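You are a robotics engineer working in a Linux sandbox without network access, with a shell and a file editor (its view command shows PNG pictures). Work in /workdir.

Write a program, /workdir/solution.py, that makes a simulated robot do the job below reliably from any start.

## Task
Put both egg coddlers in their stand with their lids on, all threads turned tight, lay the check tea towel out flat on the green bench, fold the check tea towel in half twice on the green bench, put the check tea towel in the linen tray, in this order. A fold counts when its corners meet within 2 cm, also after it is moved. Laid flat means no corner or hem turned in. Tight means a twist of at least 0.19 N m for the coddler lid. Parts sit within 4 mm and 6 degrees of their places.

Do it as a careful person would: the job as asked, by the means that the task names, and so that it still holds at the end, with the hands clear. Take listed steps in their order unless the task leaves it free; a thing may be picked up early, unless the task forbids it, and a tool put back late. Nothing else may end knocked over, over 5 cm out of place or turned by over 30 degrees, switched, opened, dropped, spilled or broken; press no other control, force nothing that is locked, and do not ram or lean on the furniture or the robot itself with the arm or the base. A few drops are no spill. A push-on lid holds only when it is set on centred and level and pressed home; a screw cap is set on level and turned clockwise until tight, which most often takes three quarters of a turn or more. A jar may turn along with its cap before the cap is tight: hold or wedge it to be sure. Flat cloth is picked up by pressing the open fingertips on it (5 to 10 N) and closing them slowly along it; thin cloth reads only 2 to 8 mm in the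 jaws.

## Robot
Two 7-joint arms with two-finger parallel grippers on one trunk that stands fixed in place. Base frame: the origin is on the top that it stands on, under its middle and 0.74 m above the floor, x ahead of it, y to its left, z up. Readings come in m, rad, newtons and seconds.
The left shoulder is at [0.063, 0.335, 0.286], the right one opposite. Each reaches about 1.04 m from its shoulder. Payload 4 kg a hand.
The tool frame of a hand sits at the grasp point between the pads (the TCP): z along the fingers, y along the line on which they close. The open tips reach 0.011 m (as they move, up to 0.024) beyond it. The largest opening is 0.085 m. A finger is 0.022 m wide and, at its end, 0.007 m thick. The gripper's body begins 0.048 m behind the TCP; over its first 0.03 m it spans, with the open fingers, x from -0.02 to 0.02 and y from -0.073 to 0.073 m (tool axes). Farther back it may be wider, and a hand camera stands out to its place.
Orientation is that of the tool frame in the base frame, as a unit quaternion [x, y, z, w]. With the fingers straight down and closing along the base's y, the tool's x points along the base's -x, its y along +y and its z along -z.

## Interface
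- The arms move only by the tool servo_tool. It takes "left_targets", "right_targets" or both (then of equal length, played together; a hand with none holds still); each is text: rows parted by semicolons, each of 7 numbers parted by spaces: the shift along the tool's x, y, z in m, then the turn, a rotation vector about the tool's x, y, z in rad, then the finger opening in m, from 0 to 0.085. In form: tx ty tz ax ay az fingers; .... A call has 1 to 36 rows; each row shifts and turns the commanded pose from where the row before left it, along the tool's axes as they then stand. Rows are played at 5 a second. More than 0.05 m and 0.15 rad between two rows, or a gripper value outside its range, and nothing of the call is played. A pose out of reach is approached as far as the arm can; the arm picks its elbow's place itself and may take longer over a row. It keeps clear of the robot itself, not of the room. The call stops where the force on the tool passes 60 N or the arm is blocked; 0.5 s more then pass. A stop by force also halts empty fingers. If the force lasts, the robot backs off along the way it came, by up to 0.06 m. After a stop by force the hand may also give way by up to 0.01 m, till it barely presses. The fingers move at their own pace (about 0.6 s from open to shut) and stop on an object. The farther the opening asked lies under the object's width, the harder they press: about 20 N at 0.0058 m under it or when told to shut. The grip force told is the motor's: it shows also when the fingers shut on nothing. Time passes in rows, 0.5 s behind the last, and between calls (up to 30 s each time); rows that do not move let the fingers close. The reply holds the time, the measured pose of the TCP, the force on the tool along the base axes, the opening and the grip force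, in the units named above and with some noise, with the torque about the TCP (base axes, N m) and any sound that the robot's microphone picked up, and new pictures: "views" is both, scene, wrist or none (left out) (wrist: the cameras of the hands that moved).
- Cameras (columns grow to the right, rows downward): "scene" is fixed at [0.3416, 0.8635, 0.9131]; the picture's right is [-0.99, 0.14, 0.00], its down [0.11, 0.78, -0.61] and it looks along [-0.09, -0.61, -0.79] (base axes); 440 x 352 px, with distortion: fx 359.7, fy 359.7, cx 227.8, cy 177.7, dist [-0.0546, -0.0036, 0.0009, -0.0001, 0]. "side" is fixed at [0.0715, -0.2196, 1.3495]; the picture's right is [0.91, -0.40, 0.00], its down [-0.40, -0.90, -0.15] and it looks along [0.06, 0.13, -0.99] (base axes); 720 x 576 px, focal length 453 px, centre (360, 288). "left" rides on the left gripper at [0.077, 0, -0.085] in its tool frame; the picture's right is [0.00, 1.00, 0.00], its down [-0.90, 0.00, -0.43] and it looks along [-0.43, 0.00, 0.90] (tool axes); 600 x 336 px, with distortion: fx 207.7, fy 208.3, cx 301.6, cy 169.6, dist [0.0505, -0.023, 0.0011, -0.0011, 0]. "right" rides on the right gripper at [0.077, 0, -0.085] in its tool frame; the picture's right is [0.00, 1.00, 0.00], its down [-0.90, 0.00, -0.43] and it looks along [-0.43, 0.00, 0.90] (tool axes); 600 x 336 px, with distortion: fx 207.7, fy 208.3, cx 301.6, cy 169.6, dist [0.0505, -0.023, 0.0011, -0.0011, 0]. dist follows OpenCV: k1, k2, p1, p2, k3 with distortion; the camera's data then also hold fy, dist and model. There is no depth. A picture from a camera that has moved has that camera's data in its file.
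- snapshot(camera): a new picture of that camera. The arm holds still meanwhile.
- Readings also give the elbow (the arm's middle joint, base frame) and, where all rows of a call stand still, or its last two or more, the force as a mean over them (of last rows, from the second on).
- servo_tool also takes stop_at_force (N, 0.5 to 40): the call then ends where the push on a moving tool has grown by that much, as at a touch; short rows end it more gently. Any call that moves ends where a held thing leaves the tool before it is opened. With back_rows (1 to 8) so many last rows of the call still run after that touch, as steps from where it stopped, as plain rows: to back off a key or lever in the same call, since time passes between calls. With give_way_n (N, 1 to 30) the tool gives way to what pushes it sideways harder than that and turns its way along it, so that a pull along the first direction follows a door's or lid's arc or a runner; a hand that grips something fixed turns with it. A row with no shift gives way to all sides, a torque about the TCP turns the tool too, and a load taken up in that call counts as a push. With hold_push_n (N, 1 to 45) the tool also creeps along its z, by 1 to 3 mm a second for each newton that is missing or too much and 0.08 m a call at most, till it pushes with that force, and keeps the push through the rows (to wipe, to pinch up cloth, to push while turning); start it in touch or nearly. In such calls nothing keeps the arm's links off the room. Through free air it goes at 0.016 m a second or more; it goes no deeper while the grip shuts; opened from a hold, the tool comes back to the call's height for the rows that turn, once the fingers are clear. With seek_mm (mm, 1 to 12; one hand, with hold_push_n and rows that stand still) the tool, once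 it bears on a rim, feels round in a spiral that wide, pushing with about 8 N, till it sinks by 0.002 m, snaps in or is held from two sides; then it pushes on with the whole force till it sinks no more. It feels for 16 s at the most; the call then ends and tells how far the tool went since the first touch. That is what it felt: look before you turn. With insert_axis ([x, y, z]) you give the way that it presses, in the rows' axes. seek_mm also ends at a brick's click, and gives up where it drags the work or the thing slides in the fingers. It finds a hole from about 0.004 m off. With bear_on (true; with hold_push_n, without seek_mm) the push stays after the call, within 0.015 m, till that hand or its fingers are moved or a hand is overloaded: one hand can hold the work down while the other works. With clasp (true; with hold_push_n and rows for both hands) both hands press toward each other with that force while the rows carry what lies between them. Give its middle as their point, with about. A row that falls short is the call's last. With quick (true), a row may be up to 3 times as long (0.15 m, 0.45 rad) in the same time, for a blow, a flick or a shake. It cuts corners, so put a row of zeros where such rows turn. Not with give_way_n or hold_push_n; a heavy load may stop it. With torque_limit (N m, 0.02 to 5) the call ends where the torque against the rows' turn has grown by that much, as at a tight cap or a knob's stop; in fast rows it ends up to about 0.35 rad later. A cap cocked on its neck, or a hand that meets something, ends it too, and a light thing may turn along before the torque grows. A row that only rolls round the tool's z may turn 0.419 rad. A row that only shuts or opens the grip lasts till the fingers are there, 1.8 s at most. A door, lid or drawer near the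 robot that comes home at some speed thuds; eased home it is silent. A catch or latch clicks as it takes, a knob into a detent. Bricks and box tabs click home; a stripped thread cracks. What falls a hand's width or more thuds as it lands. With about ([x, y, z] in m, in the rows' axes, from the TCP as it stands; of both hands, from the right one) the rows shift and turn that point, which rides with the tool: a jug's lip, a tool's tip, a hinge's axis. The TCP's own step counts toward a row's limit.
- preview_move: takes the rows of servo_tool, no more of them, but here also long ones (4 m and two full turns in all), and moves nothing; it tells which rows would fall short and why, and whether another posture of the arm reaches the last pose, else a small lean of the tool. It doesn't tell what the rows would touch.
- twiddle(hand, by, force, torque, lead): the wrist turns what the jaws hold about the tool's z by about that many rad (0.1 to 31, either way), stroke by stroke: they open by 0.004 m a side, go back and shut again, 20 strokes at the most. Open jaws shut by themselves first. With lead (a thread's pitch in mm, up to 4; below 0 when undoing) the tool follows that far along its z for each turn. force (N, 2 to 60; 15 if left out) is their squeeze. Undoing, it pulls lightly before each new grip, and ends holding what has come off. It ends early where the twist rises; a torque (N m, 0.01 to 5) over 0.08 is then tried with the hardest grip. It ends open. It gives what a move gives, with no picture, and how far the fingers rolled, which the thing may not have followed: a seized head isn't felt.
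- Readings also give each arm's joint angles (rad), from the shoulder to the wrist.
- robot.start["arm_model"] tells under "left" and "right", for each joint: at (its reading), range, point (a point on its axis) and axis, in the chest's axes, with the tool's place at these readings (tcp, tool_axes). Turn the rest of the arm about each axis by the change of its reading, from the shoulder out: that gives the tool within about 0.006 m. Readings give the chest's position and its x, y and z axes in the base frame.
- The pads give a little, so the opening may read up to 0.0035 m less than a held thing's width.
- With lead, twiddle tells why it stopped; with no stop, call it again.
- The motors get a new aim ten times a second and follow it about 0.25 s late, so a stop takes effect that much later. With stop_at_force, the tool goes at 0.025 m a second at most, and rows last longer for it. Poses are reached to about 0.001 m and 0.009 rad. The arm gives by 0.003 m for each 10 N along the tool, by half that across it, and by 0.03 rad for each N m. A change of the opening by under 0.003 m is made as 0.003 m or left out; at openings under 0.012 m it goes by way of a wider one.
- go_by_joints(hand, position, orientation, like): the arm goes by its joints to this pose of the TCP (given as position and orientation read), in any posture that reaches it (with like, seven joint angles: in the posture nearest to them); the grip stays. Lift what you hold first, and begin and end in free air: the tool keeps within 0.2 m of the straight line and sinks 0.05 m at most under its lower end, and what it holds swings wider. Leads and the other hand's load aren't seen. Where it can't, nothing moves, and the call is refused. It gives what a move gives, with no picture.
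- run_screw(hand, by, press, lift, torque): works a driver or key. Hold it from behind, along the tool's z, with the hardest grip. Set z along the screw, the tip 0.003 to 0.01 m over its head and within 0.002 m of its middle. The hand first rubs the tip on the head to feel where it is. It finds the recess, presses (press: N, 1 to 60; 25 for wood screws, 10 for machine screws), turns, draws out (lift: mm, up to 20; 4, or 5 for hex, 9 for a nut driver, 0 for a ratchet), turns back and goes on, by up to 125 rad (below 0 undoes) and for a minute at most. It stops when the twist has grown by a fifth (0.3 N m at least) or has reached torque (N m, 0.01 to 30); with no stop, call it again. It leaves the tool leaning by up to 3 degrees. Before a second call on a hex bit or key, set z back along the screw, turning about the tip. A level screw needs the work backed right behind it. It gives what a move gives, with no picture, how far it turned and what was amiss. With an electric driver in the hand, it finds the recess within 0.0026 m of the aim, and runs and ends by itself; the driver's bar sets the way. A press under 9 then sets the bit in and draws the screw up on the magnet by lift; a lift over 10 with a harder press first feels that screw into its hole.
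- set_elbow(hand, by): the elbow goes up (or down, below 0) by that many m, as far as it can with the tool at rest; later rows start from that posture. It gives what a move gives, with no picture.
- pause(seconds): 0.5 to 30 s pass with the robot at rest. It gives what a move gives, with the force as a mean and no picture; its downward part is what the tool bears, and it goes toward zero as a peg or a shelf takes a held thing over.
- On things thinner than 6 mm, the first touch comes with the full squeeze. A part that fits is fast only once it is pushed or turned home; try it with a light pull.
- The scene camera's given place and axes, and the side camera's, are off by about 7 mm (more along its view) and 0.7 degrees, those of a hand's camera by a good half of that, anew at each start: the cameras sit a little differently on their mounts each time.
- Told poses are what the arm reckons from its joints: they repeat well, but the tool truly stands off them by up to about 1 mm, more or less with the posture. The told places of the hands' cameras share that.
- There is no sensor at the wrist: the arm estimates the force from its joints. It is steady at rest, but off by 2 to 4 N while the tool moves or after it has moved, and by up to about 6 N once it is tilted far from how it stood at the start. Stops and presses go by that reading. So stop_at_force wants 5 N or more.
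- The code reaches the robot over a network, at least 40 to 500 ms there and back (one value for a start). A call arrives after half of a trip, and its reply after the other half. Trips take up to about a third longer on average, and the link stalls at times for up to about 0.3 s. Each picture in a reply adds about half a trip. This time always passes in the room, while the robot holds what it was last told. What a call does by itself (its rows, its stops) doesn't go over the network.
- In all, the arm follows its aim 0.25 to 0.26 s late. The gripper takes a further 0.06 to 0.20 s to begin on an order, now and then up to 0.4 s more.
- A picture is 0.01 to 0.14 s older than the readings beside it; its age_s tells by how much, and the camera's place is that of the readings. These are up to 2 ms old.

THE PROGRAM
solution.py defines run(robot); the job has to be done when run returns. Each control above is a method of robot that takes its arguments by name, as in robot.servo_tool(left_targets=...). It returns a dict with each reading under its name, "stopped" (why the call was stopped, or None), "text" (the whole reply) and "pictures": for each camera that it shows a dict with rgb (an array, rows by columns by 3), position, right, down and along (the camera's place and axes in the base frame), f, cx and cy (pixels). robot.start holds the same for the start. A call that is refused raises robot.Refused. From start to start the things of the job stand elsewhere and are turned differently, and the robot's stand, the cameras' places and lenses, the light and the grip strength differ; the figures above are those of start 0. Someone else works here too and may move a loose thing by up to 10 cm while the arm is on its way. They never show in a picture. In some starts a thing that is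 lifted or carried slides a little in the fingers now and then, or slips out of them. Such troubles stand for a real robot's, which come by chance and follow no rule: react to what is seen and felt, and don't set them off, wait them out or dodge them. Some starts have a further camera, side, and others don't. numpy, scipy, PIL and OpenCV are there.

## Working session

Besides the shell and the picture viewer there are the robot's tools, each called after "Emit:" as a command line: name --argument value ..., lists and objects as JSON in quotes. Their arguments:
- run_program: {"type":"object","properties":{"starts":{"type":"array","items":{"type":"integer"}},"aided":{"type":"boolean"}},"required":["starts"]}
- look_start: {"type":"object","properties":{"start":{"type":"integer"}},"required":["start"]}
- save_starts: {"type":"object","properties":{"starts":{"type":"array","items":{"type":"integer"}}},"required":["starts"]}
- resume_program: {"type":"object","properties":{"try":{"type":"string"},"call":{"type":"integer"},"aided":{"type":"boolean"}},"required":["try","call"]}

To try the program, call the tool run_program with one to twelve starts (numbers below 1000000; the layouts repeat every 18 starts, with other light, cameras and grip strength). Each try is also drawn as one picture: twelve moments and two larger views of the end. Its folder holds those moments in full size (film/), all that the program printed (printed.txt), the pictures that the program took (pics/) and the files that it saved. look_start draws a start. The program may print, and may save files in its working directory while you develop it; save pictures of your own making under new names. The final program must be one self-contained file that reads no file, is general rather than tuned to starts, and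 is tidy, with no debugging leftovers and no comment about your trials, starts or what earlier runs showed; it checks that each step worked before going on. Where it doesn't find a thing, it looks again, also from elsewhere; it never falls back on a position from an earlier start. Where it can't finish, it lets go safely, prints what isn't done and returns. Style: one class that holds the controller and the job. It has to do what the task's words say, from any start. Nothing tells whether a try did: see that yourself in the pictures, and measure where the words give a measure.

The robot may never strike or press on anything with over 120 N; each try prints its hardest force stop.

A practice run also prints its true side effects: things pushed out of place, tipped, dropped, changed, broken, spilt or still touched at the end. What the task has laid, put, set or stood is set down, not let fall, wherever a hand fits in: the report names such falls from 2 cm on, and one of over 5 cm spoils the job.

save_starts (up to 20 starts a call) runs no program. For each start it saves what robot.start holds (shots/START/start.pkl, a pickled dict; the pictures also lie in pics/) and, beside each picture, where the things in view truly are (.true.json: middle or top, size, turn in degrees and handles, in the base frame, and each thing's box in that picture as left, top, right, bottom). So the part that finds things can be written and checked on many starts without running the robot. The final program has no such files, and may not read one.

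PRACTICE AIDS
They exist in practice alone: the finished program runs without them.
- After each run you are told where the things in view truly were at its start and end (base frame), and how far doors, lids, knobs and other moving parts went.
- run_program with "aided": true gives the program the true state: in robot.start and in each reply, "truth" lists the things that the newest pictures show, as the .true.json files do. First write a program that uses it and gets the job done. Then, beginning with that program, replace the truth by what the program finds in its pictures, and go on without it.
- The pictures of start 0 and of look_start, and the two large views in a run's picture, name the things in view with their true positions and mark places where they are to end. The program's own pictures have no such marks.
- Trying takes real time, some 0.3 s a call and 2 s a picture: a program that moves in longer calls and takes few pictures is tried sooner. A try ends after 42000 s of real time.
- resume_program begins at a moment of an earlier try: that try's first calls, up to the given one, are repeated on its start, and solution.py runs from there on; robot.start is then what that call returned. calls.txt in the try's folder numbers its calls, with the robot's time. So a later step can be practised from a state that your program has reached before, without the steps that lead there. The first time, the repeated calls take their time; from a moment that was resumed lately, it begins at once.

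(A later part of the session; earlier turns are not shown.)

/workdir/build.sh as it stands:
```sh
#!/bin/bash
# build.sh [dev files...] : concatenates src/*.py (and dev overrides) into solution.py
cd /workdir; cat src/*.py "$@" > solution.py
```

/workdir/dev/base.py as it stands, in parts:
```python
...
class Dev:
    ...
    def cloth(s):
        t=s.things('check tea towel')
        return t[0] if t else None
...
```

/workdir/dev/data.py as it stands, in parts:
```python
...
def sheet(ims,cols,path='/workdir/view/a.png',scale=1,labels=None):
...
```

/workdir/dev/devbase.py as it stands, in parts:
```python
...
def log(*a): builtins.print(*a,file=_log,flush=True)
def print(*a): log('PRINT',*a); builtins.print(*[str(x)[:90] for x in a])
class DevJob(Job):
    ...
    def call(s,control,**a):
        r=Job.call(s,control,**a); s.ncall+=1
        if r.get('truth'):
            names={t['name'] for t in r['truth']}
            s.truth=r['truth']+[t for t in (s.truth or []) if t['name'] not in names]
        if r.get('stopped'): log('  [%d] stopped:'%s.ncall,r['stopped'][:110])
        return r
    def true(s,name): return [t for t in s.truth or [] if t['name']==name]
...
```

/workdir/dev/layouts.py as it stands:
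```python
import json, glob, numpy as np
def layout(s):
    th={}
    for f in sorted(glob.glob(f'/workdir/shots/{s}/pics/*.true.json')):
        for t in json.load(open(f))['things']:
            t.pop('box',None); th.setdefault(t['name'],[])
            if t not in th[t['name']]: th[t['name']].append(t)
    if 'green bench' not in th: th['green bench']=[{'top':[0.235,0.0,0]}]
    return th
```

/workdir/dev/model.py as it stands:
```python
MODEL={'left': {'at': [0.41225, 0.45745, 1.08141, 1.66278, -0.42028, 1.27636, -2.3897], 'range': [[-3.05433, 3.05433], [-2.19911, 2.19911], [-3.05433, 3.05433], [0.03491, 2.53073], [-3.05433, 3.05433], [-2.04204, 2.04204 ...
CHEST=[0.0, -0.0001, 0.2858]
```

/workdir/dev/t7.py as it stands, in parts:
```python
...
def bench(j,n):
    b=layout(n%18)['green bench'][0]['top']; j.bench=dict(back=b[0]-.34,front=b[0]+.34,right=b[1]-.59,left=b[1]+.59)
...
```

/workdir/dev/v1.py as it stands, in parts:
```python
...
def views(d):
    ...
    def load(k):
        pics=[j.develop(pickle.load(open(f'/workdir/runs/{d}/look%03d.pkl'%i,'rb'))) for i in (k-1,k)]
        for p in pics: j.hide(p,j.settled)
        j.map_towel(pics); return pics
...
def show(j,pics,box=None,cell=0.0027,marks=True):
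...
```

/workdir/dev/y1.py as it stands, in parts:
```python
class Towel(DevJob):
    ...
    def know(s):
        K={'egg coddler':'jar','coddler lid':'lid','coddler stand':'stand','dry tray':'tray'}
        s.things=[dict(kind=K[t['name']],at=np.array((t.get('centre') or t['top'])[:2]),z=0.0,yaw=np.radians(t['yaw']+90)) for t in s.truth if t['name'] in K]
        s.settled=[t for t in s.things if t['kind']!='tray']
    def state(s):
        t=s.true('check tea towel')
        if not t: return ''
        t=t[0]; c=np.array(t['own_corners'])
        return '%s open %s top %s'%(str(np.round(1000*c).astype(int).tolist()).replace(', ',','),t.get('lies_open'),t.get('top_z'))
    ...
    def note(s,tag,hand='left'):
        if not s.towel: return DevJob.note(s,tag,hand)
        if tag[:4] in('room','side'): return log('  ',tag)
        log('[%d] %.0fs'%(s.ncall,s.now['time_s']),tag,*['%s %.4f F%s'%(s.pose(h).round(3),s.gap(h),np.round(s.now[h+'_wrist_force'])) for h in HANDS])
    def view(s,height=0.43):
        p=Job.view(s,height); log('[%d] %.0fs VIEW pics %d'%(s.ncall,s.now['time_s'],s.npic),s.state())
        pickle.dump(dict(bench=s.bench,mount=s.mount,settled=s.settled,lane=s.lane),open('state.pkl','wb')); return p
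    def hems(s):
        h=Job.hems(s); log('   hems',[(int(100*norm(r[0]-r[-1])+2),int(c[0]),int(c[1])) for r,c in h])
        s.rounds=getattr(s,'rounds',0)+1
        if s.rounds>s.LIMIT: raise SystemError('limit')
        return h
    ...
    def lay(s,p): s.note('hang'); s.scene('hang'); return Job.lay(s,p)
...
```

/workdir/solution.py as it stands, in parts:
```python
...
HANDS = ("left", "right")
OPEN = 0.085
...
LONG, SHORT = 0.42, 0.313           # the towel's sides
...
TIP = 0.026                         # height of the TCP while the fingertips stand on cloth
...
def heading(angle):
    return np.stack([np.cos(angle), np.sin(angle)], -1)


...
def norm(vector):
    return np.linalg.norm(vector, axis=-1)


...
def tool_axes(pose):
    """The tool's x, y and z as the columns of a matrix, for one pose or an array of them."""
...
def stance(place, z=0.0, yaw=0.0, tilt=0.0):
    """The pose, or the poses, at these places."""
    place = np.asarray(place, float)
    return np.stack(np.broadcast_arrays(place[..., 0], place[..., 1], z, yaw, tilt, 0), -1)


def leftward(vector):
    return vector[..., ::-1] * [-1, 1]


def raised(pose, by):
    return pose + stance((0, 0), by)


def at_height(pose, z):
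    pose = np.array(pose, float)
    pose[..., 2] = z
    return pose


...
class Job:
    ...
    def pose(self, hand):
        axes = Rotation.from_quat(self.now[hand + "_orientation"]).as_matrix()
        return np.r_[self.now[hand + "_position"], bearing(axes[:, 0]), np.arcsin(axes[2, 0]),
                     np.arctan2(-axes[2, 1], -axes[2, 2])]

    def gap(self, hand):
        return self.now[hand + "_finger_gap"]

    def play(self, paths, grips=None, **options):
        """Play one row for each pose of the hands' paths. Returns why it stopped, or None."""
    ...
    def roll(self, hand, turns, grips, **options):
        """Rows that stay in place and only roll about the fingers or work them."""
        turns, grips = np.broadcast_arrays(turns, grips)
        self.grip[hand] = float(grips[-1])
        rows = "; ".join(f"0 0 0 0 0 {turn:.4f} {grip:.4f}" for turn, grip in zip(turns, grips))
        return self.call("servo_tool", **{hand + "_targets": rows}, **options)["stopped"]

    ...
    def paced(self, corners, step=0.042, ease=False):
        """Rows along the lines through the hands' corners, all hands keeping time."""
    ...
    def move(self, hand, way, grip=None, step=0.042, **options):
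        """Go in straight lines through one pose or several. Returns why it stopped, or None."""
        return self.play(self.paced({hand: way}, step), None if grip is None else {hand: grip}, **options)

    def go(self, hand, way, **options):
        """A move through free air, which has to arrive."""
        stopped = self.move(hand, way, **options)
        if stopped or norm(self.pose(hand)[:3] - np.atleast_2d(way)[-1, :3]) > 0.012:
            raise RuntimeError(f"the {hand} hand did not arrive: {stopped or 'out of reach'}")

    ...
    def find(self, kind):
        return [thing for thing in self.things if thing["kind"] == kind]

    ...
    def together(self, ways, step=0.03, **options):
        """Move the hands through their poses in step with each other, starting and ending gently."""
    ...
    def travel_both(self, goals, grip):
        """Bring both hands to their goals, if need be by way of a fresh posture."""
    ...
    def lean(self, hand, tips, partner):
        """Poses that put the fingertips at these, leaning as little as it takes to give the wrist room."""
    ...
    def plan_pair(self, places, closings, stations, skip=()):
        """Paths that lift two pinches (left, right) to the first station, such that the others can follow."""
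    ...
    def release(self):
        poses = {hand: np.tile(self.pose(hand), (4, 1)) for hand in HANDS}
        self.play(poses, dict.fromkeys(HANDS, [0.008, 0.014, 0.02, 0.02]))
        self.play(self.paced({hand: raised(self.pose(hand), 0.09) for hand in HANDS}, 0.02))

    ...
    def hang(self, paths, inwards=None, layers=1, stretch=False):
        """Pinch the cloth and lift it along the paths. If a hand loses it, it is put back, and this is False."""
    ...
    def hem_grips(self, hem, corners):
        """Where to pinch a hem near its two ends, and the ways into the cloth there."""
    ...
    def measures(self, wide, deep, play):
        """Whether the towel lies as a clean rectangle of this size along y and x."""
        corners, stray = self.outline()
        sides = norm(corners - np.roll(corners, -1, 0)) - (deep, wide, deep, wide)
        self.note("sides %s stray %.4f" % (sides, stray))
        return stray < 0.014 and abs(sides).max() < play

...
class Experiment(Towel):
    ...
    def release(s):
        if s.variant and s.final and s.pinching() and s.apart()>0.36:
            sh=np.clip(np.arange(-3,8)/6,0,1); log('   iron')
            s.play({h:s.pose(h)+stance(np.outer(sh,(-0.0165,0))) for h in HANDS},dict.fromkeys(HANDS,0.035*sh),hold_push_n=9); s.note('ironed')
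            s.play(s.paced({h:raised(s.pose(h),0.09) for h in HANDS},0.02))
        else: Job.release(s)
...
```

View /workdir/view/a.png

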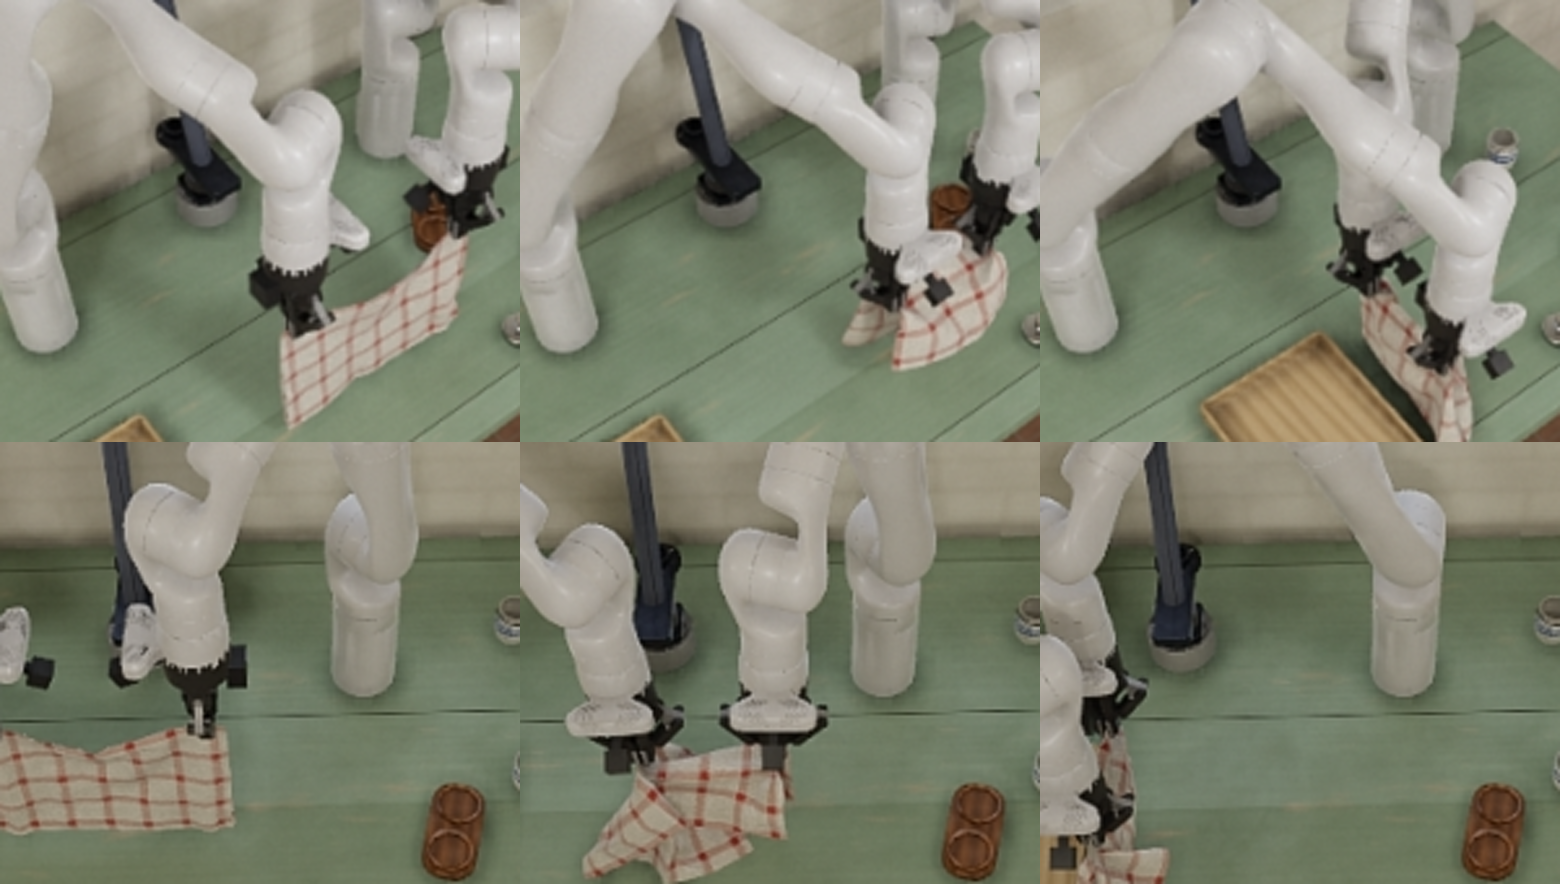

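```bash
cd /workdir && python3 - <<'E'
import pickle
for n in (26,18):
    st=pickle.load(open(f'runs/022_start{n}/state.pkl','rb')); print(n,st['bench'],st['lane'],st['mount'])
E
cat > dev/mk.py <<'E'
"""mk.py RUN_start... : writes dev/states.py with the state of these tries, for resumed experiments"""
import pickle,sys,numpy as np
out={}
for d in sys.argv[1:]:
    st=pickle.load(open(f'/workdir/runs/{d}/state.pkl','rb')); n=int(d.split('start')[1])
    f=lambda v: v.tolist() if hasattr(v,'tolist') else {k:f(x) for k,x in v.items()} if isinstance(v,dict) else [f(x) for x in v] if isinstance(v,list) else v
    out[n]=f(st)
open('/workdir/dev/states.py','w').write('STATES=%r\n'%out)
E
python3 dev/mk.py 022_start26 022_start18 022_start32
cat > dev/rc.py <<'E'
class Resumed(Towel):
    """base for resumed experiments; the start is told by the stand's place"""
    def __init__(s,robot):
        robot.start.setdefault('arm_model',MODEL); robot.start.setdefault('chest position',CHEST)
        DevJob.__init__(s,robot)
        for h in HANDS: s.grip[h]=0.0 if s.gap(h)<0.012 else min(round(s.gap(h),3),OPEN)
        s.call('snapshot',camera='scene'); s.know(); at=s.find('stand')[0]['at']
        s.number=min(STATES,key=lambda n:min(norm(np.array(t['at'])-at) for t in STATES[n]['settled'] if t['kind']=='stand')); st=STATES[s.number]
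        s.bench=st['bench']; s.lane=st['lane']; s.mount={h:np.array(m) for h,m in st['mount'].items()}; s.towel={'x':1}
        s.tray_home=dict(s.find('tray')[0]) if s.find('tray') else None
        log('start',s.number,s.state())
    def corners(s): return np.array(s.true('check tea towel')[0]['own_corners'])
    def scene(s,tag): Towel.scene(s,tag); log('   scene',tag,s.state())
    def tips(s,place,z,yaw,tilt=0,roll=0):
        p=np.array([place[0],place[1],z,yaw,tilt,roll],float); p[:3]-=TIP*tool_axes(p)[:,2]; return p
    def say(s,*a): log(*a); builtins.print(*a)
E
cat > dev/z1.py <<'E'
class Experiment(Resumed):
    def touch(s,hand,place,yaw):
        s.go(hand,s.tips(place,0.03,yaw),grip=0.0); s.move(hand,s.tips(place,0.005,yaw)); out=[]
        for f in (6,13,28):
            s.roll(hand,[0]*6,0.0,hold_push_n=f,bear_on=True); out.append((round(1000*s.pose(hand)[2],2),round(s.now[hand+'_wrist_force'][2],1)))
        s.move(hand,s.tips(place,0.03,yaw)); log('touch',place,out)
    def plow(s,edges,inward,yaws,w,m,h,push=13):
        def at(hand,gap,z):
            sg=np.sign(leftward(heading(yaws[hand]))@inward)
            return s.tips(edges[hand]+inward*(w-m-gap/2),z,yaws[hand],0,sg*min(h/(gap+0.007),0.2))
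        s.travel_both({k:at(k,w,0.055) for k in HANDS},w)
        s.together({k:at(k,w,h/2+0.001) for k in HANDS},0.025)
        s.play({k:np.tile(s.pose(k),(5,1)) for k in HANDS},hold_push_n=push,bear_on=True); s.note('pressed'); log('   M',*[s.now[k+'_moment'] for k in HANDS])
        gaps=w*(1-np.clip(np.arange(-1,12)/9,0,1))
        s.play({k:at_height(np.array([at(k,g,0) for g in gaps]),s.pose(k)[2]) for k in HANDS},dict.fromkeys(HANDS,gaps),hold_push_n=push); s.note('plowed')
    def main(s):
        c=s.corners(); far=c[:,0].mean(); near=far-0.208; y0=c[:,1].min()+0.001; y1=c[:,1].max()
        s.move('right',s.tips((0.42,-0.2),0.1,0)); s.touch('right',(0.42,-0.19),0); s.touch('right',(0.42,-0.1),0); s.move('right',s.tips((0.42,-0.14),0.2,0))
        edges={'right':np.array([far-0.02,y0]),'left':np.array([near+0.02,y0])}; yaws={'right':0,'left':-np.pi}
        w,m=0.042,0.014; bite=w-m
        s.plow(edges,np.array([0,1.]),yaws,w,m,0.003); s.scene('plowed')
        a=y0+bite; b=y1-bite
        def way(k,pts): return np.array([s.tips((edges[k][0],a+t*(b-a)),z,yaws[k],0,r*np.cos(yaws[k])) for t,z,r in pts])
        s.together({k:way(k,[(0.04,0.025,0.15),(0.2,0.065,0.1)]) for k in HANDS}); s.note('up'); s.scene('up')
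        s.together({k:way(k,[(0.5,0.085,0),(0.8,0.055,-0.2),(0.97,0.025,-0.3),(1,0.013,-0.3)]) for k in HANDS}); s.note('over'); s.scene('over')
        s.release(); s.scene('released'); s.view(0.28); s.say(s.state())
E
cat > dev/z2.py <<'E'
Fold=Experiment
class Experiment(Fold):
    def drag(s,places,shift,push=8,spread=0.0):
        tips={h:np.array([stance(p+t*(shift+np.array([0,sg*spread])),0,0) for t in np.linspace(0,1,9)]) for h,p,sg in zip(HANDS,places,(1,-1))}
        paths={h:s.lean(h,tips[h],tips[o][:,:2]) for h,o in (HANDS,HANDS[::-1])}
        s.travel_both({h:raised(paths[h][0],0.05) for h in HANDS},0.0)
        s.together({h:raised(paths[h][0],0.003) for h in HANDS},0.025)
        s.play({h:np.vstack([np.tile(paths[h][0],(4,1)),paths[h][1:],paths[h][-1:]])+stance((0,0),0.003) for h in HANDS},hold_push_n=push); s.note('dragged')
        s.play(s.paced({h:raised(s.pose(h),0.09) for h in HANDS},0.02))
    def main(s):
        if s.number==26: return Fold.main(s)
        s.view(); hem,cs=max((h for h in s.hems() if h[0][0,1]<h[0][-1,1]),key=lambda h:len(h[0]))
        places,inwards=s.hem_grips(hem,cs); places,inwards=places[::-1],inwards[::-1]
        apart=norm(places[0]-places[1]); f=s.bench['front']; x0=0.22
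        st=np.array([(x,s.lane,z,0,apart) for x,z in ((x0+0.02,0.31),(x0+0.1,0.26),(x0+0.22,0.17),(f-0.03,0.075),(f+0.03,0.04),(f+0.035,0.01))])
        paths=s.plan_pair(places,inwards,st)
        if s.hang(paths,stretch=True):
            st[:,4]=s.apart()-0.003; s.lay(st); s.scene('laid'); s.view()
            rim=s.rim(); near=np.percentile(rim[:,0],10); ys=s.cloth[:,1]
            s.drag(np.array([(near+0.03,ys.max()-0.03),(near+0.03,ys.min()+0.03)]),np.array([f-0.02-SHORT-near,0]),spread=0.004)
            s.view(); s.measures(LONG,SHORT,0.018); s.say(s.state())
E
./build.sh dev/devbase.py dev/y1.py dev/model.py dev/states.py dev/rc.py dev/z1.py dev/z2.py; python3 -c "import ast;ast.parse(open('solution.py').read())"; cat dev/fake.py
```

```text
26 {'back': np.float64(-0.10699999999999976), 'front': np.float64(0.5730000000000003), 'right': np.float64(-0.5399999999999998), 'left': np.float64(0.6400000000000012)} -0.029999999999999805 {'left': array([ 0.00236354,  0.00107814, -0.00020337,  0.00689521,  0.00491515,
       -0.00858679]), 'right': array([ 0.0030354 ,  0.00144816, -0.00358212, -0.00457385,  0.00200388,
       -0.00139958])}
18 {'back': np.float64(-0.10699999999999976), 'front': np.float64(0.5730000000000003), 'right': np.float64(-0.6359999999999999), 'left': np.float64(0.5360000000000011)} -0.03499999999999981 {'left': array([ 0.00080122,  0.00191863, -0.00487663,  0.0006606 ,  0.00529095,
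       -0.00389541]), 'right': array([ 0.00039218,  0.00216689,  0.00610257, -0.00207746, -0.00811249,
       -0.00761332])}
"""Kinematic stand-in for the robot, to test planning offline."""
import sys,pickle,json,os,time
sys.path.insert(0,'/workdir/dev')
from layouts import layout
os.makedirs('/tmp/fake',exist_ok=True); os.chdir('/tmp/fake')
exec(open('/workdir/solution.py').read())
class Fake:
    class Refused(Exception): pass
    def __init__(s,n):
        s.start=pickle.load(open(f'/workdir/shots/{n}/start.pkl','rb'))
        s.start['truth']=[dict(t,name=k) for k,v in layout(n).items() for t in v]
        s.job=None; s.t=0
    def state(s,h,q,gap):
        P,A,tcp,R=s.job.chain(h,q[None])
        return {h+'_position':tcp[0].tolist(),h+'_orientation':Rotation.from_matrix(R[0]).as_quat().tolist(),h+'_joint angles':q.tolist(),h+'_finger_gap':gap,'stopped':None,'time_s':s.t,h+'_wrist_force':[0,0,0],h+'_moment':[0,0,0]}
    def servo_tool(s,**kw):
        out={}
        for h in HANDS:
            if h+'_targets' not in kw: continue
            rows=np.array([r.split() for r in kw[h+'_targets'].split(';')],float); assert len(rows)<=36
            p=np.array(s.job.now[h+'_position']); R=Rotation.from_quat(s.job.now[h+'_orientation']); path=[]
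            for r in rows:
                assert norm(r[:3])<=0.05 and (norm(r[3:6])<=0.15 or (norm(r[:5])<1e-6 and abs(r[5])<0.419)),r
                p=p+R.apply(r[:3]); R=R*Rotation.from_rotvec(r[3:6]); a=R.as_matrix()
                path.append(np.r_[p,bearing(a[:,0]),np.arcsin(a[2,0]),np.arctan2(-a[2,1],-a[2,2])])
            q=s.job.follow(h,np.array(path)[None])[0][0,-1]
            g=rows[-1,6] or getattr(s.job,'expect',0.002)
            out.update(s.state(h,q,g))
        s.t+=len(rows)*0.2+0.8; out['time_s']=s.t
        return out
    def go_by_joints(s,hand,position,orientation,like):
        a=Rotation.from_quat(orientation).as_matrix(); yaw=np.arctan2(a[0,1],-a[1,1])
        p=np.r_[position,bearing(a[:,0]),np.arcsin(a[2,0]),np.arctan2(-a[2,1],-a[2,2])]; s.t+=9
        return s.state(hand,s.job.follow(hand,np.tile(p,(1,8,1)),np.array(like))[0][0,-1],s.job.gap(hand))
    def set_elbow(s,hand,by):
        q=np.array(s.job.now[hand+'_joint angles']); p=s.job.pose(hand); s.t+=3
        for _ in range(30):
            c=np.tile(q,(3,1)); c[:,2]+=[-0.1,0,0.1]; c=s.job.follow(hand,np.tile(p,(3,1,1)),c)[0][:,-1]
            q=c[np.argmax(s.job.chain(hand,c)[0][:,3,2])]
        return s.state(hand,q,s.job.gap(hand))
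    def snapshot(s,camera): s.t+=0.5; return {'pictures':{camera:{}}}
import inspect,re,textwrap
_src=open('/workdir/solution.py').read(); _a=_src.index('    def slack('); _b=_src.index('    def routes(')
NAMES=['joint','elbow','miss','fixed','own','wall','bench','things','other']; WHY=[]
def _why(hand,rooms,course):
    names=NAMES if len(rooms)==9 else NAMES[:7]+NAMES[8:]
    out=[]
    for i in range(rooms.shape[1]):
        k,t=np.unravel_index(np.argmin(rooms[:,i]),rooms[:,i].shape); out.append('%s@%d/%d %.3f'%(names[k],t,rooms.shape[2],rooms[k,i,t])+(str(course[i,t].round(1)) if k==0 else ''))
    WHY.append((hand,out))
exec(textwrap.dedent(_src[_a:_b]).replace('    return np.min(rooms, axis=(0, 2))','    _why(hand,rooms,course); return np.min(rooms, axis=(0, 2))')); Job.slack=slack
```

```bash
cd /workdir && sed -i 's/,bear_on=True//g' dev/z1.py && ./build.sh dev/devbase.py dev/y1.py dev/model.py dev/states.py dev/rc.py dev/z1.py dev/z2.py
```

```text
(no output)
```

Emit:
resume_program --try "022_start26" --call 93 --aided true

```text
start 26: the program ran to its end; ended at 295 s after 33 calls; force stops 0; side effects: none; picture: runs/023_start26/film.png
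truly, at the start (base frame, m): coddler stand middle [0.251, 0.275, 0.01], turned -127.0 degrees; egg coddler middle [0.326, 0.482, 0.029], turned 47.0 degrees; egg coddler middle [0.178, 0.399, 0.029], turned -104.0 degrees; coddler lid middle [0.496, 0.233, 0.018], turned -57.0 degrees; coddler lid middle [0.399, 0.378, 0.018], turned 52.0 degrees; check tea towel middle [0.371, 0.056, 0.017], its own corners [[0.386, 0.178, 0.003], [0.307, 0.142, 0.001], [0.237, 0.003, 0.003], [0.506, -0.045, 0.001]], 31% lying open; green bench top [0.235, 0.05, 0.0], turned 90.0 degrees; dry tray top [0.313, -0.266, 0.006], turned 75.0 degrees; linen tray middle [0.313, -0.266, 0.015], turned 75.0 degrees
truly, at the end (base frame, m): coddler stand middle [0.251, 0.275, 0.01], turned -127.0 degrees; egg coddler middle [0.326, 0.482, 0.029], turned 47.0 degrees; egg coddler middle [0.178, 0.399, 0.029], turned -104.0 degrees; coddler lid middle [0.496, 0.233, 0.018], turned -57.0 degrees; coddler lid middle [0.399, 0.378, 0.018], turned 52.0 degrees; check tea towel middle [0.417, 0.075, 0.004], its own corners [[0.516, 0.14, 0.008], [0.518, 0.154, 0.001], [0.522, 0.155, 0.006], [0.516, 0.151, 0.007]], 26% lying open; green bench top [0.235, 0.05, 0.0], turned 90.0 degrees; dry tray top [0.423, -0.406, 0.006], turned 90.0 degrees; linen tray middle [0.423, -0.406, 0.015], turned 90.0 degrees
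[[516,140,8],[518,154,1],[522,155,6],[516,151,7]] open 0.26 top 0.022
```

Emit:
resume_program --try "022_start18" --call 86 --aided true

```text
start 18: the program ran to its end; ended at 267 s after 23 calls; force stops 0; side effects: none; picture: runs/024_start18/film.png
truly, at the start (base frame, m): coddler stand middle [0.172, 0.228, 0.01], turned -160.0 degrees; egg coddler middle [0.439, 0.31, 0.029], turned 176.0 degrees; egg coddler middle [0.455, 0.396, 0.029], turned 30.0 degrees; coddler lid middle [0.254, 0.41, 0.018], turned -158.0 degrees; coddler lid middle [0.309, 0.297, 0.018], turned 40.0 degrees; check tea towel middle [0.302, -0.044, 0.018], its own corners [[0.331, 0.069, 0.003], [0.247, 0.047, 0.001], [0.262, 0.001, 0.034], [0.377, -0.112, 0.001]], 24% lying open; green bench top [0.235, -0.05, 0.0], turned 90.0 degrees; dry tray top [0.339, -0.406, 0.006], turned 116.0 degrees
truly, at the end (base frame, m): coddler stand middle [0.172, 0.228, 0.01], turned -160.0 degrees; egg coddler middle [0.439, 0.31, 0.029], turned 176.0 degrees; egg coddler middle [0.455, 0.396, 0.029], turned 30.0 degrees; coddler lid middle [0.254, 0.41, 0.018], turned -158.0 degrees; coddler lid middle [0.309, 0.297, 0.018], turned 40.0 degrees; check tea towel middle [0.403, -0.035, 0.001], its own corners [[0.56, 0.183, 0.001], [0.243, 0.181, 0.001], [0.248, -0.253, 0.004], [0.561, -0.25, 0.001]], 99% lying open; green bench top [0.235, -0.05, 0.0], turned 90.0 degrees; dry tray top [0.422, -0.412, 0.006], turned 91.0 degrees
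[[560,183,1],[243,181,1],[248,-253,4],[561,-250,1]] open 0.99 top 0.012
```

```bash
cd /workdir; ls -ld --time-style=full-iso runs/02[34]*; for d in runs/02[34]*; do cut -c1-220 $d/log.txt; done
```

```text
drwxr-xr-x 4 agent agent 4096 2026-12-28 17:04:04.762337151 +0000 runs/023_start26
drwxr-xr-x 4 agent agent 4096 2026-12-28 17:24:09.102387948 +0000 runs/024_start18
start 26 [[517,-157,1],[517,159,1],[521,159,2],[519,-154,3]] open 0.51 top 0.009
touch (0.42, -0.19) [(np.float64(24.0), 1.3), (np.float64(23.9), 13.2), (np.float64(23.9), 27.6)]
touch (0.42, -0.1) [(np.float64(26.0), 4.6), (np.float64(25.7), 13.8), (np.float64(25.5), 28.8)]
   unwind left
   unwind right
[21] 277s pressed [ 0.331 -0.152  0.023  3.138  0.    -0.052] 0.0440 F[-3.  2. 12.] [ 0.499 -0.15   0.023  0.004  0.002  0.054] 0.0428 F[-4. -1. 13.]
   M [-0.29, 0.1, 0.07] [-0.31, -0.06, -0.07]
[22] 280s plowed [ 0.332 -0.137  0.026 -3.134 -0.009 -0.19 ] 0.0080 F[-1. -3. 11.] [ 0.501 -0.136  0.026 -0.     0.004  0.204] 0.0084 F[-2. -5. 12.]
   scene plowed [[519,-133,1],[518,153,1],[522,153,2],[521,-134,5]] open 0.47 top 0.023
[24] 282s up [ 0.33  -0.074  0.084  3.14   0.008 -0.116] 0.0020 F[0. 2. 2.] [ 0.496 -0.077  0.084 -0.002 -0.     0.104] 0.0024 F[-0.  0.  1.]
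   scene up [[514,-75,61],[518,153,1],[522,153,2],[514,-75,70]] open 0.39 top 0.07
[26] 286s over [ 0.331  0.139  0.038  3.138 -0.003  0.299] 0.0020 F[-0. -0.  2.] [ 0.497  0.139  0.039  0.     0.    -0.301] 0.0024 F[-1.  1.  2.]
   scene over [[516,131,16],[518,155,1],[522,155,7],[516,135,25]] open 0.26 top 0.025
   scene released [[516,140,8],[518,154,1],[522,155,6],[516,151,7]] open 0.26 top 0.022
[33] 295s VIEW pics 2 [[516,140,8],[518,154,1],[522,155,6],[516,151,7]] open 0.26 top 0.022
[[516,140,8],[518,154,1],[522,155,6],[516,151,7]] open 0.26 top 0.022
start 18 [[529,193,1],[282,186,11],[294,-240,12],[501,-244,1]] open 0.85 top 0.022
[3] 220s VIEW pics 2 [[529,193,1],[282,186,11],[294,-240,12],[501,-244,1]] open 0.85 top 0.022
   hems [(42, 1, 1), (40, 1, 0), (27, 1, 1), (20, 0, 1)]
   room [0.0239 0.0239 0.0239 0.0239] twist [6.6182 5.1028 8.7278 7.2125]
[6] 235s pinched [ 0.5    0.176  0.026 -1.564  0.003  0.003] 0.0023 F[-0. -1. 14.] [ 0.475 -0.224  0.026  1.439 -0.001 -0.01 ] 0.0037 F[-2.  1. 13.]
[8] 241s hang [ 0.242  0.164  0.336 -1.572 -0.049 -0.05 ] 0.0023 F[ 1. -1. -2.] [ 0.245 -0.235  0.338  1.575 -0.098  0.152] 0.0023 F[0. 2. 1.]
   scene hang [[249,181,298],[226,174,44],[208,-254,51],[244,-254,299]] open 0.11 top 0.329
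[10] 247s laid [ 0.608  0.165  0.036 -1.569 -0.001 -0.001] 0.0023 F[ 1. -0. -0.] [ 0.608 -0.235  0.036  1.578  0.     0.003] 0.0023 F[ 2. -0.  1.]
   scene laid [[598,181,-62],[338,180,1],[341,-256,2],[593,-245,-64]] open 0.83 top 0.01
[16] 255s VIEW pics 4 [[598,181,-62],[338,180,1],[341,-256,2],[593,-245,-64]] open 0.83 top 0.01
[19] 263s dragged [ 0.272  0.152  0.026  0.     0.004 -0.002] 0.0000 F[ 2. -1.  6.] [ 0.275 -0.225  0.026  0.    -0.088  0.006] 0.0000 F[ 4. -0.  6.]
[23] 267s VIEW pics 6 [[560,183,1],[243,181,1],[248,-253,4],[561,-250,1]] open 0.99 top 0.012
   sides [0.0047 0.0135 0.0075 0.0149] stray 0.0065
[[560,183,1],[243,181,1],[248,-253,4],[561,-250,1]] open 0.99 top 0.012
```

```bash
cd /workdir
cat > dev/top.py <<'E'
"""top views of look pairs: top.py dir:k[:half] ..."""
exec(open('/workdir/dev/v1.py').read().rsplit("if __name__",1)[0])
ims=[];lab=[]
for a in sys.argv[1:]:
    d,k,*half=a.split(':'); half=float(half[0]) if half else 0.16; j,out,load=views(d); pics=load(int(k)); c=j.cloth.mean(0)
    ims.append(show(j,pics,box=(c[0]-half,c[0]+half,c[1]-half,c[1]+half),cell=half/200,marks=False)[:400,:400]); lab.append(a)
sheet(ims,min(4,len(ims)),labels=lab)
E
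python3 dev/top.py 023_start26:2 024_start18:4:0.25 024_start18:6:0.25; python3 - <<'E'
import cv2,glob,numpy as np
ims=[cv2.resize(cv2.imread(f)[130:260,150:310],None,fx=2.5,fy=2.5,interpolation=cv2.INTER_CUBIC) for f in sorted(glob.glob('/workdir/runs/023_start26/sc*'))]
a=cv2.imread('/workdir/view/a.png'); b=np.hstack(ims); a=cv2.copyMakeBorder(a,0,0,0,b.shape[1]-a.shape[1],0)
cv2.imwrite('/workdir/view/a.png',np.vstack([a,b]))
E
```

```text
(no output)
```

View /workdir/view/a.png

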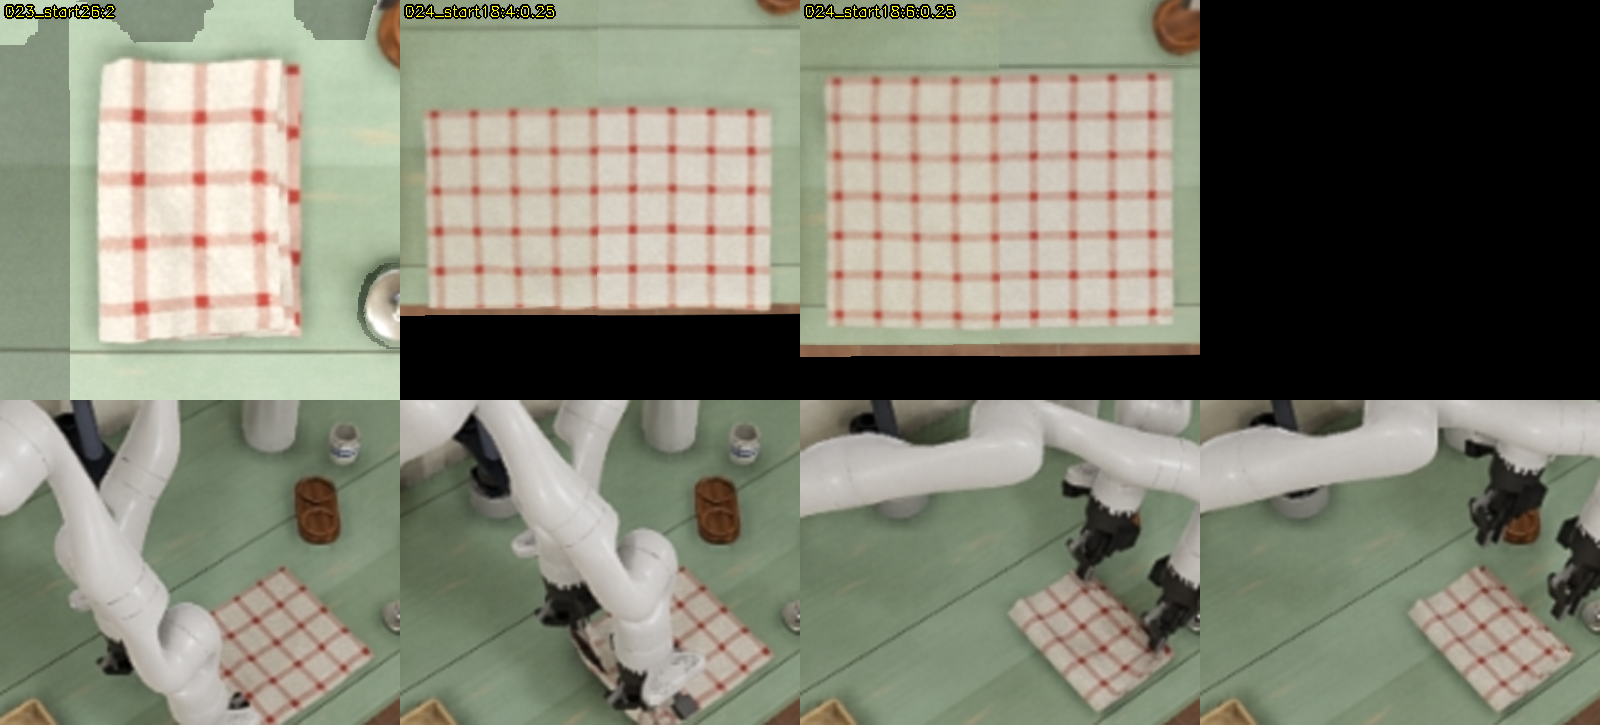

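```bash
cd /workdir && cat dev/t8.py; python3 - <<'E'
import sys; sys.path.insert(0,'dev')
from layouts import layout
import numpy as np
for n in range(18):
    L=layout(n); b=L['green bench'][0]['top']; s=L['coddler stand'][0]; t=L['dry tray'][0]; w=L['check tea towel'][0]
    print(n,'front %.3f right %.2f'%(b[0]+.34,b[1]-.59),'stand',s['centre'][:2],int((s['yaw']+180)%180-90),'tray',t['top'][:2],int((t['yaw']+180)%180-90),'towel',w['centre'][:2], w.get('size'))
E
```

```text
"""offline feasibility of the towel stage with ideal states"""
exec(open('/workdir/dev/fake.py').read())
KIND={'egg coddler':'jar','coddler lid':'lid','coddler stand':'stand','dry tray':'tray'}
class T(DevJob):
    expect=0.004
    def note(s,tag,*a):
        if tag.startswith('room'): 
            R=list(map(float,tag[6:tag.index(']')].split())); k=np.argmax(R); w=min([(float(x[1][k].split()[1].split('[')[0]),x[0][0]+':'+x[1][k].split()[0]) for x in WHY[-4:]])
            s.info.append('%.0f'%(1000*R[k])+('('+w[1]+')')*(R[k]<0.004)); s.why=WHY[-4:]
    def look(s,*a): return dict(seen=np.zeros((9,9),np.float32))
    def hide(s,*a): pass
    def map_towel(s,*a): pass
    def search(s,*a): return [dict(s.tray,score=1)]
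    def plan_slide(s,tray,at,turn):
        r=Job.plan_slide(s,tray,at,turn)
        if r: s.tray=dict(tray,at=at,yaw=tray['yaw']+turn); s.info.append('tray(%.2f,%.2f t%.2f)'%(*at,r[1][0,4]))
        return r
    def fly_both(s,*a):
        r=Job.fly_both(s,*a)
        if not r:
            s.info.append('X')
            if V: builtins.print(s.info[-4:],[(h,w[:3]) for h,w in WHY[-2:]])
        return r
    def unwind(s,h,p): s.info.append('U'); Job.unwind(s,h,p)
    def outline(s): return s.rect,0
    def dots(s): return np.zeros((0,2))
    def extent(s,p,d,most=0): return np.full(p.shape[:-1],0.018)
    def plan_pair(s,*a):
        r=Job.plan_pair(s,*a)
        if r: s.info[-1]+='/%.2f,%.2f'%(max(abs(p[0,4]) for p in r.values()),max(norm(p[:,4:]).max() for p in r.values()))
        elif V: builtins.print(s.info[-2:],s.why)
        return r
    def lay(s,st): s.last={0:st}; Job.lay(s,st)
    def box(s,x1,deep,y,wide): s.rect=np.array([(x1-deep,y-wide/2),(x1,y-wide/2),(x1,y+wide/2),(x1-deep,y+wide/2)])
    def main(s):
        b=s.true('green bench')[0]['top']; s.bench=dict(back=b[0]-.34,front=b[0]+.34,right=b[1]-.59,left=b[1]+.59); F=s.bench['front']
        th={KIND[t['name']]:dict(kind=KIND[t['name']],at=np.array((t.get('centre') or t['top'])[:2]),z=0.0,yaw=np.radians(t['yaw']+90)) for t in s.truth if t['name'] in KIND}
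        s.tray=th['tray']; s.things=[th['stand']]
        s.settled=[th['stand']]+[dict(kind='coddler',at=w,z=WELL_FLOOR,yaw=0) for w in s.wells()]; s.things=s.settled+[s.tray]
        for h in HANDS[::-1]: Job.unwind(s,h,s.rest(h))
        s.clear_lane(); s.info.append('lane %.3f near %.2f'%(s.lane,s.nearest))
        P=grid(0,F,-.7,.7,FINE); c=np.array(s.true('check tea towel')[0]['centre'][:2]); s.towel=dict(origin=P[0,0],cloth=np.float32(norm(P-c)<0.11))
        s.info.append('| shake'); s.shake_out(); s.view()
        def hem(tag,a,b,n):
            s.info.append('| '+tag); r=s.lay_by_hem(np.linspace(a,b,12*n-11),(True,True)); s.view()
            if not r: s.info.append('NO')
        L=s.lane; M=s.toward(0,SHORT); x0=s.nearest-0.01
        hem('far',(F-.02,L-.2),(F-.02,L+.2),9)
        hem('near',(F-.335,L+.2),(F-.335,L-.2),9)
        n=min(9,int((F-.01-x0)/CHECK)+1)
        hem('rside%d'%n,(x0,M-.156),(x0+CHECK*(n-1),M-.156),n)
        hem('lside',(x0+CHECK*(n-1),M+.156),(x0,M+.156),n)
        s.box(F-.02,SHORT,L,LONG); s.info.append('| f1'); s.fold(1); y=np.mean([p[-1,1] for p in s.last.values()])
        s.box(F-.04,LONG/2,y,SHORT); s.info.append('| f2'); s.fold(2); y=np.mean([p[-1,1] for p in s.last.values()])
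        s.box(F-.04,SHORT/2,y,LONG/2); s.info.append('| stow'); s.stow(); s.slide_tray(s.tray_home['at'],s.tray_home['yaw'])
V='-v' in sys.argv; args=[a for a in sys.argv[1:] if a!='-v']
for n in (map(int,args) if args else range(18)):
    r=Fake(n); j=r.job=T(r); j.info=[]; t0=time.time()
    try: j.main(); res='ok'
    except RuntimeError as e:
        res=str(e)
        if V: builtins.print(WHY[-2:])
    builtins.print(n,res,'sim %.0f cpu %.0f'%(r.t,time.time()-t0),' '.join(j.info).replace('/0.00,0.00',''),flush=True)
0 front 0.575 right -0.64 stand [0.172, 0.228] -70 tray [0.339, -0.406] 26 towel [0.302, -0.044] None
1 front 0.525 right -0.64 stand [0.287, 0.205] -84 tray [0.276, -0.392] -12 towel [0.319, -0.029] None
2 front 0.525 right -0.59 stand [0.307, 0.481] 70 tray [0.289, -0.333] 1 towel [0.323, 0.003] None
3 front 0.525 right -0.64 stand [0.233, 0.194] -84 tray [0.335, -0.372] -22 towel [0.267, -0.042] None
4 front 0.525 right -0.64 stand [0.195, 0.207] -82 tray [0.335, -0.413] -12 towel [0.278, -0.114] None
5 front 0.575 right -0.59 stand [0.173, 0.091] -14 tray [0.399, -0.305] -12 towel [0.309, -0.007] None
6 front 0.575 right -0.64 stand [0.388, 0.156] 32 tray [0.391, -0.386] -28 towel [0.382, -0.102] None
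7 front 0.575 right -0.64 stand [0.317, 0.423] 65 tray [0.297, -0.435] -14 towel [0.368, -0.141] None
8 front 0.575 right -0.54 stand [0.251, 0.275] -37 tray [0.313, -0.266] -15 towel [0.371, 0.056] None
9 front 0.575 right -0.59 stand [0.445, 0.294] -72 tray [0.378, -0.295] -1 towel [0.325, 0.011] None
10 front 0.575 right -0.64 stand [0.149, 0.109] 42 tray [0.301, -0.405] 20 towel [0.309, -0.013] None
11 front 0.575 right -0.59 stand [0.315, 0.295] 0 tray [0.367, -0.272] -4 towel [0.308, 0.002] None
12 front 0.525 right -0.64 stand [0.24, 0.231] 72 tray [0.341, -0.342] 3 towel [0.25, -0.127] None
13 front 0.575 right -0.59 stand [0.338, 0.19] 69 tray [0.347, -0.326] -15 towel [0.339, -0.028] None
14 front 0.475 right -0.39 stand [0.335, 0.437] -14 tray [0.244, -0.099] -7 towel [0.232, 0.213] None
15 front 0.575 right -0.59 stand [0.201, 0.205] 74 tray [0.287, -0.413] 7 towel [0.324, -0.034] None
16 front 0.475 right -0.39 stand [0.036, 0.636] -41 tray [0.294, -0.182] 7 towel [0.259, 0.111] None
17 front 0.525 right -0.64 stand [0.174, 0.094] 75 tray [0.299, -0.41] -32 towel [0.247, -0.13] None
```

```bash
cd /workdir && tail -22 runs/022_start31/log.txt | cut -c1-170 | head -12; python3 - <<'E'
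import pickle,glob,cv2,numpy as np
fs=sorted(glob.glob('/workdir/runs/022_start31/look*.pkl'))[-4:]
ims=[pickle.load(open(f,'rb'))['rgb'][:,:,::-1] for f in fs]
cv2.imwrite('/workdir/view/a.png',np.vstack([np.hstack(ims[:2]),np.hstack(ims[2:])]))
E
grep -h "^   tray" runs/022_start*/log.txt | awk '{print $(NF-4),$(NF-3),$(NF-2),$(NF-1),$NF}' | tr '\n' ';' | cut -c1-1500
```

```text
    try: job.main()
         ~~~~~~~~^^
  File "solution.py", line 1612, in main
    s.know(); s.get_ready(); s.do_towel()
                             ~~~~~~~~~~^^
  File "solution.py", line 1506, in do_towel
    self.clear_lane()
    ~~~~~~~~~~~~~~~^^
  File "solution.py", line 1598, in clear_lane
    def clear_lane(s): s.measure_bench(s.overview); Job.clear_lane(s); log('lane',s.lane,s.nearest,s.bench)
                                                    ~~~~~~~~~~~~~~^^^
  File "solution.py", line 1351, in clear_lane
tray [-0.4 0.7] (0.63) 26.0;[-0.3 1. ] (0.62) 26.0;tray [-2. 0.3] (0.63) 1.0;tray [-5.6 0.8] (0.66) 1.0;tray [-5.7 0.8] (0.65) 1.0;tray [-3.9 1.5] (0.60) 1.0;[1.4 0. ] (0.69) -12.0;tray [1.6 0.2] (0.68) -12.0;[ 0.8 -0.5] (0.68) 0.0;tray [-3.5 -0.1] (0.66) -12.0;tray [-3.4 -0.1] (0.67) -12.0;tray [-4.6 -0.1] (0.55) 0.0;tray [-0.5 -2.8] (0.60) -28.0;tray [-0.3 -2.9] (0.60) -28.0;[4.3 3. ] (0.55) 0.0;tray [-2. 1.6] (0.67) -15.0;tray [-2.4 1.3] (0.68) -15.0;tray [-2.9 0.4] (0.55) 0.0;tray [-3.2 0.6] (0.55) 0.0;tray [-4.1 1.2] (0.62) 0.0;tray [-3.8 1.4] (0.53) 0.0;tray [-2.5 1.3] (0.52) -14.0;tray [-0.5 -1.2] (0.62) 20.0;[-0.7 -1. ] (0.61) 20.0;[ 3.1 -0.3] (0.56) 1.0;[ 0.5 -1.6] (0.65) -15.0;[ 0.5 -1.4] (0.66) -15.0;[ 2.4 -0.6] (0.58) -7.0;2.4 -1. ] (0.57) -7.0;tray [-2. -0.4] (0.22) 0.0;tray [-1.5 -0.9] (0.23) 0.0;[ 2.4 -1.6] (0.63) 0.0;[ 0.5 -1.1] (0.59) 0.0;[ 0.7 -0.3] (0.37) -6.0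;[ 4.7 -2.1] (0.67) 7.0;4.6 -2. ] (0.68) 7.0;[ 2.3 -0.8] (0.22) 0.0;tray [-4.3 -0.6] (0.56) -1.0;tray [-4.6 -0.4] (0.56) -1.0;tray [-1.3 -2.6] (0.65) 0.0;tray [-1. -0.2] (0.65) 7.0;tray [-0.9 -0.3] (0.64) 7.0;tray [-1.1 1.9] (0.68) 0.0;
```

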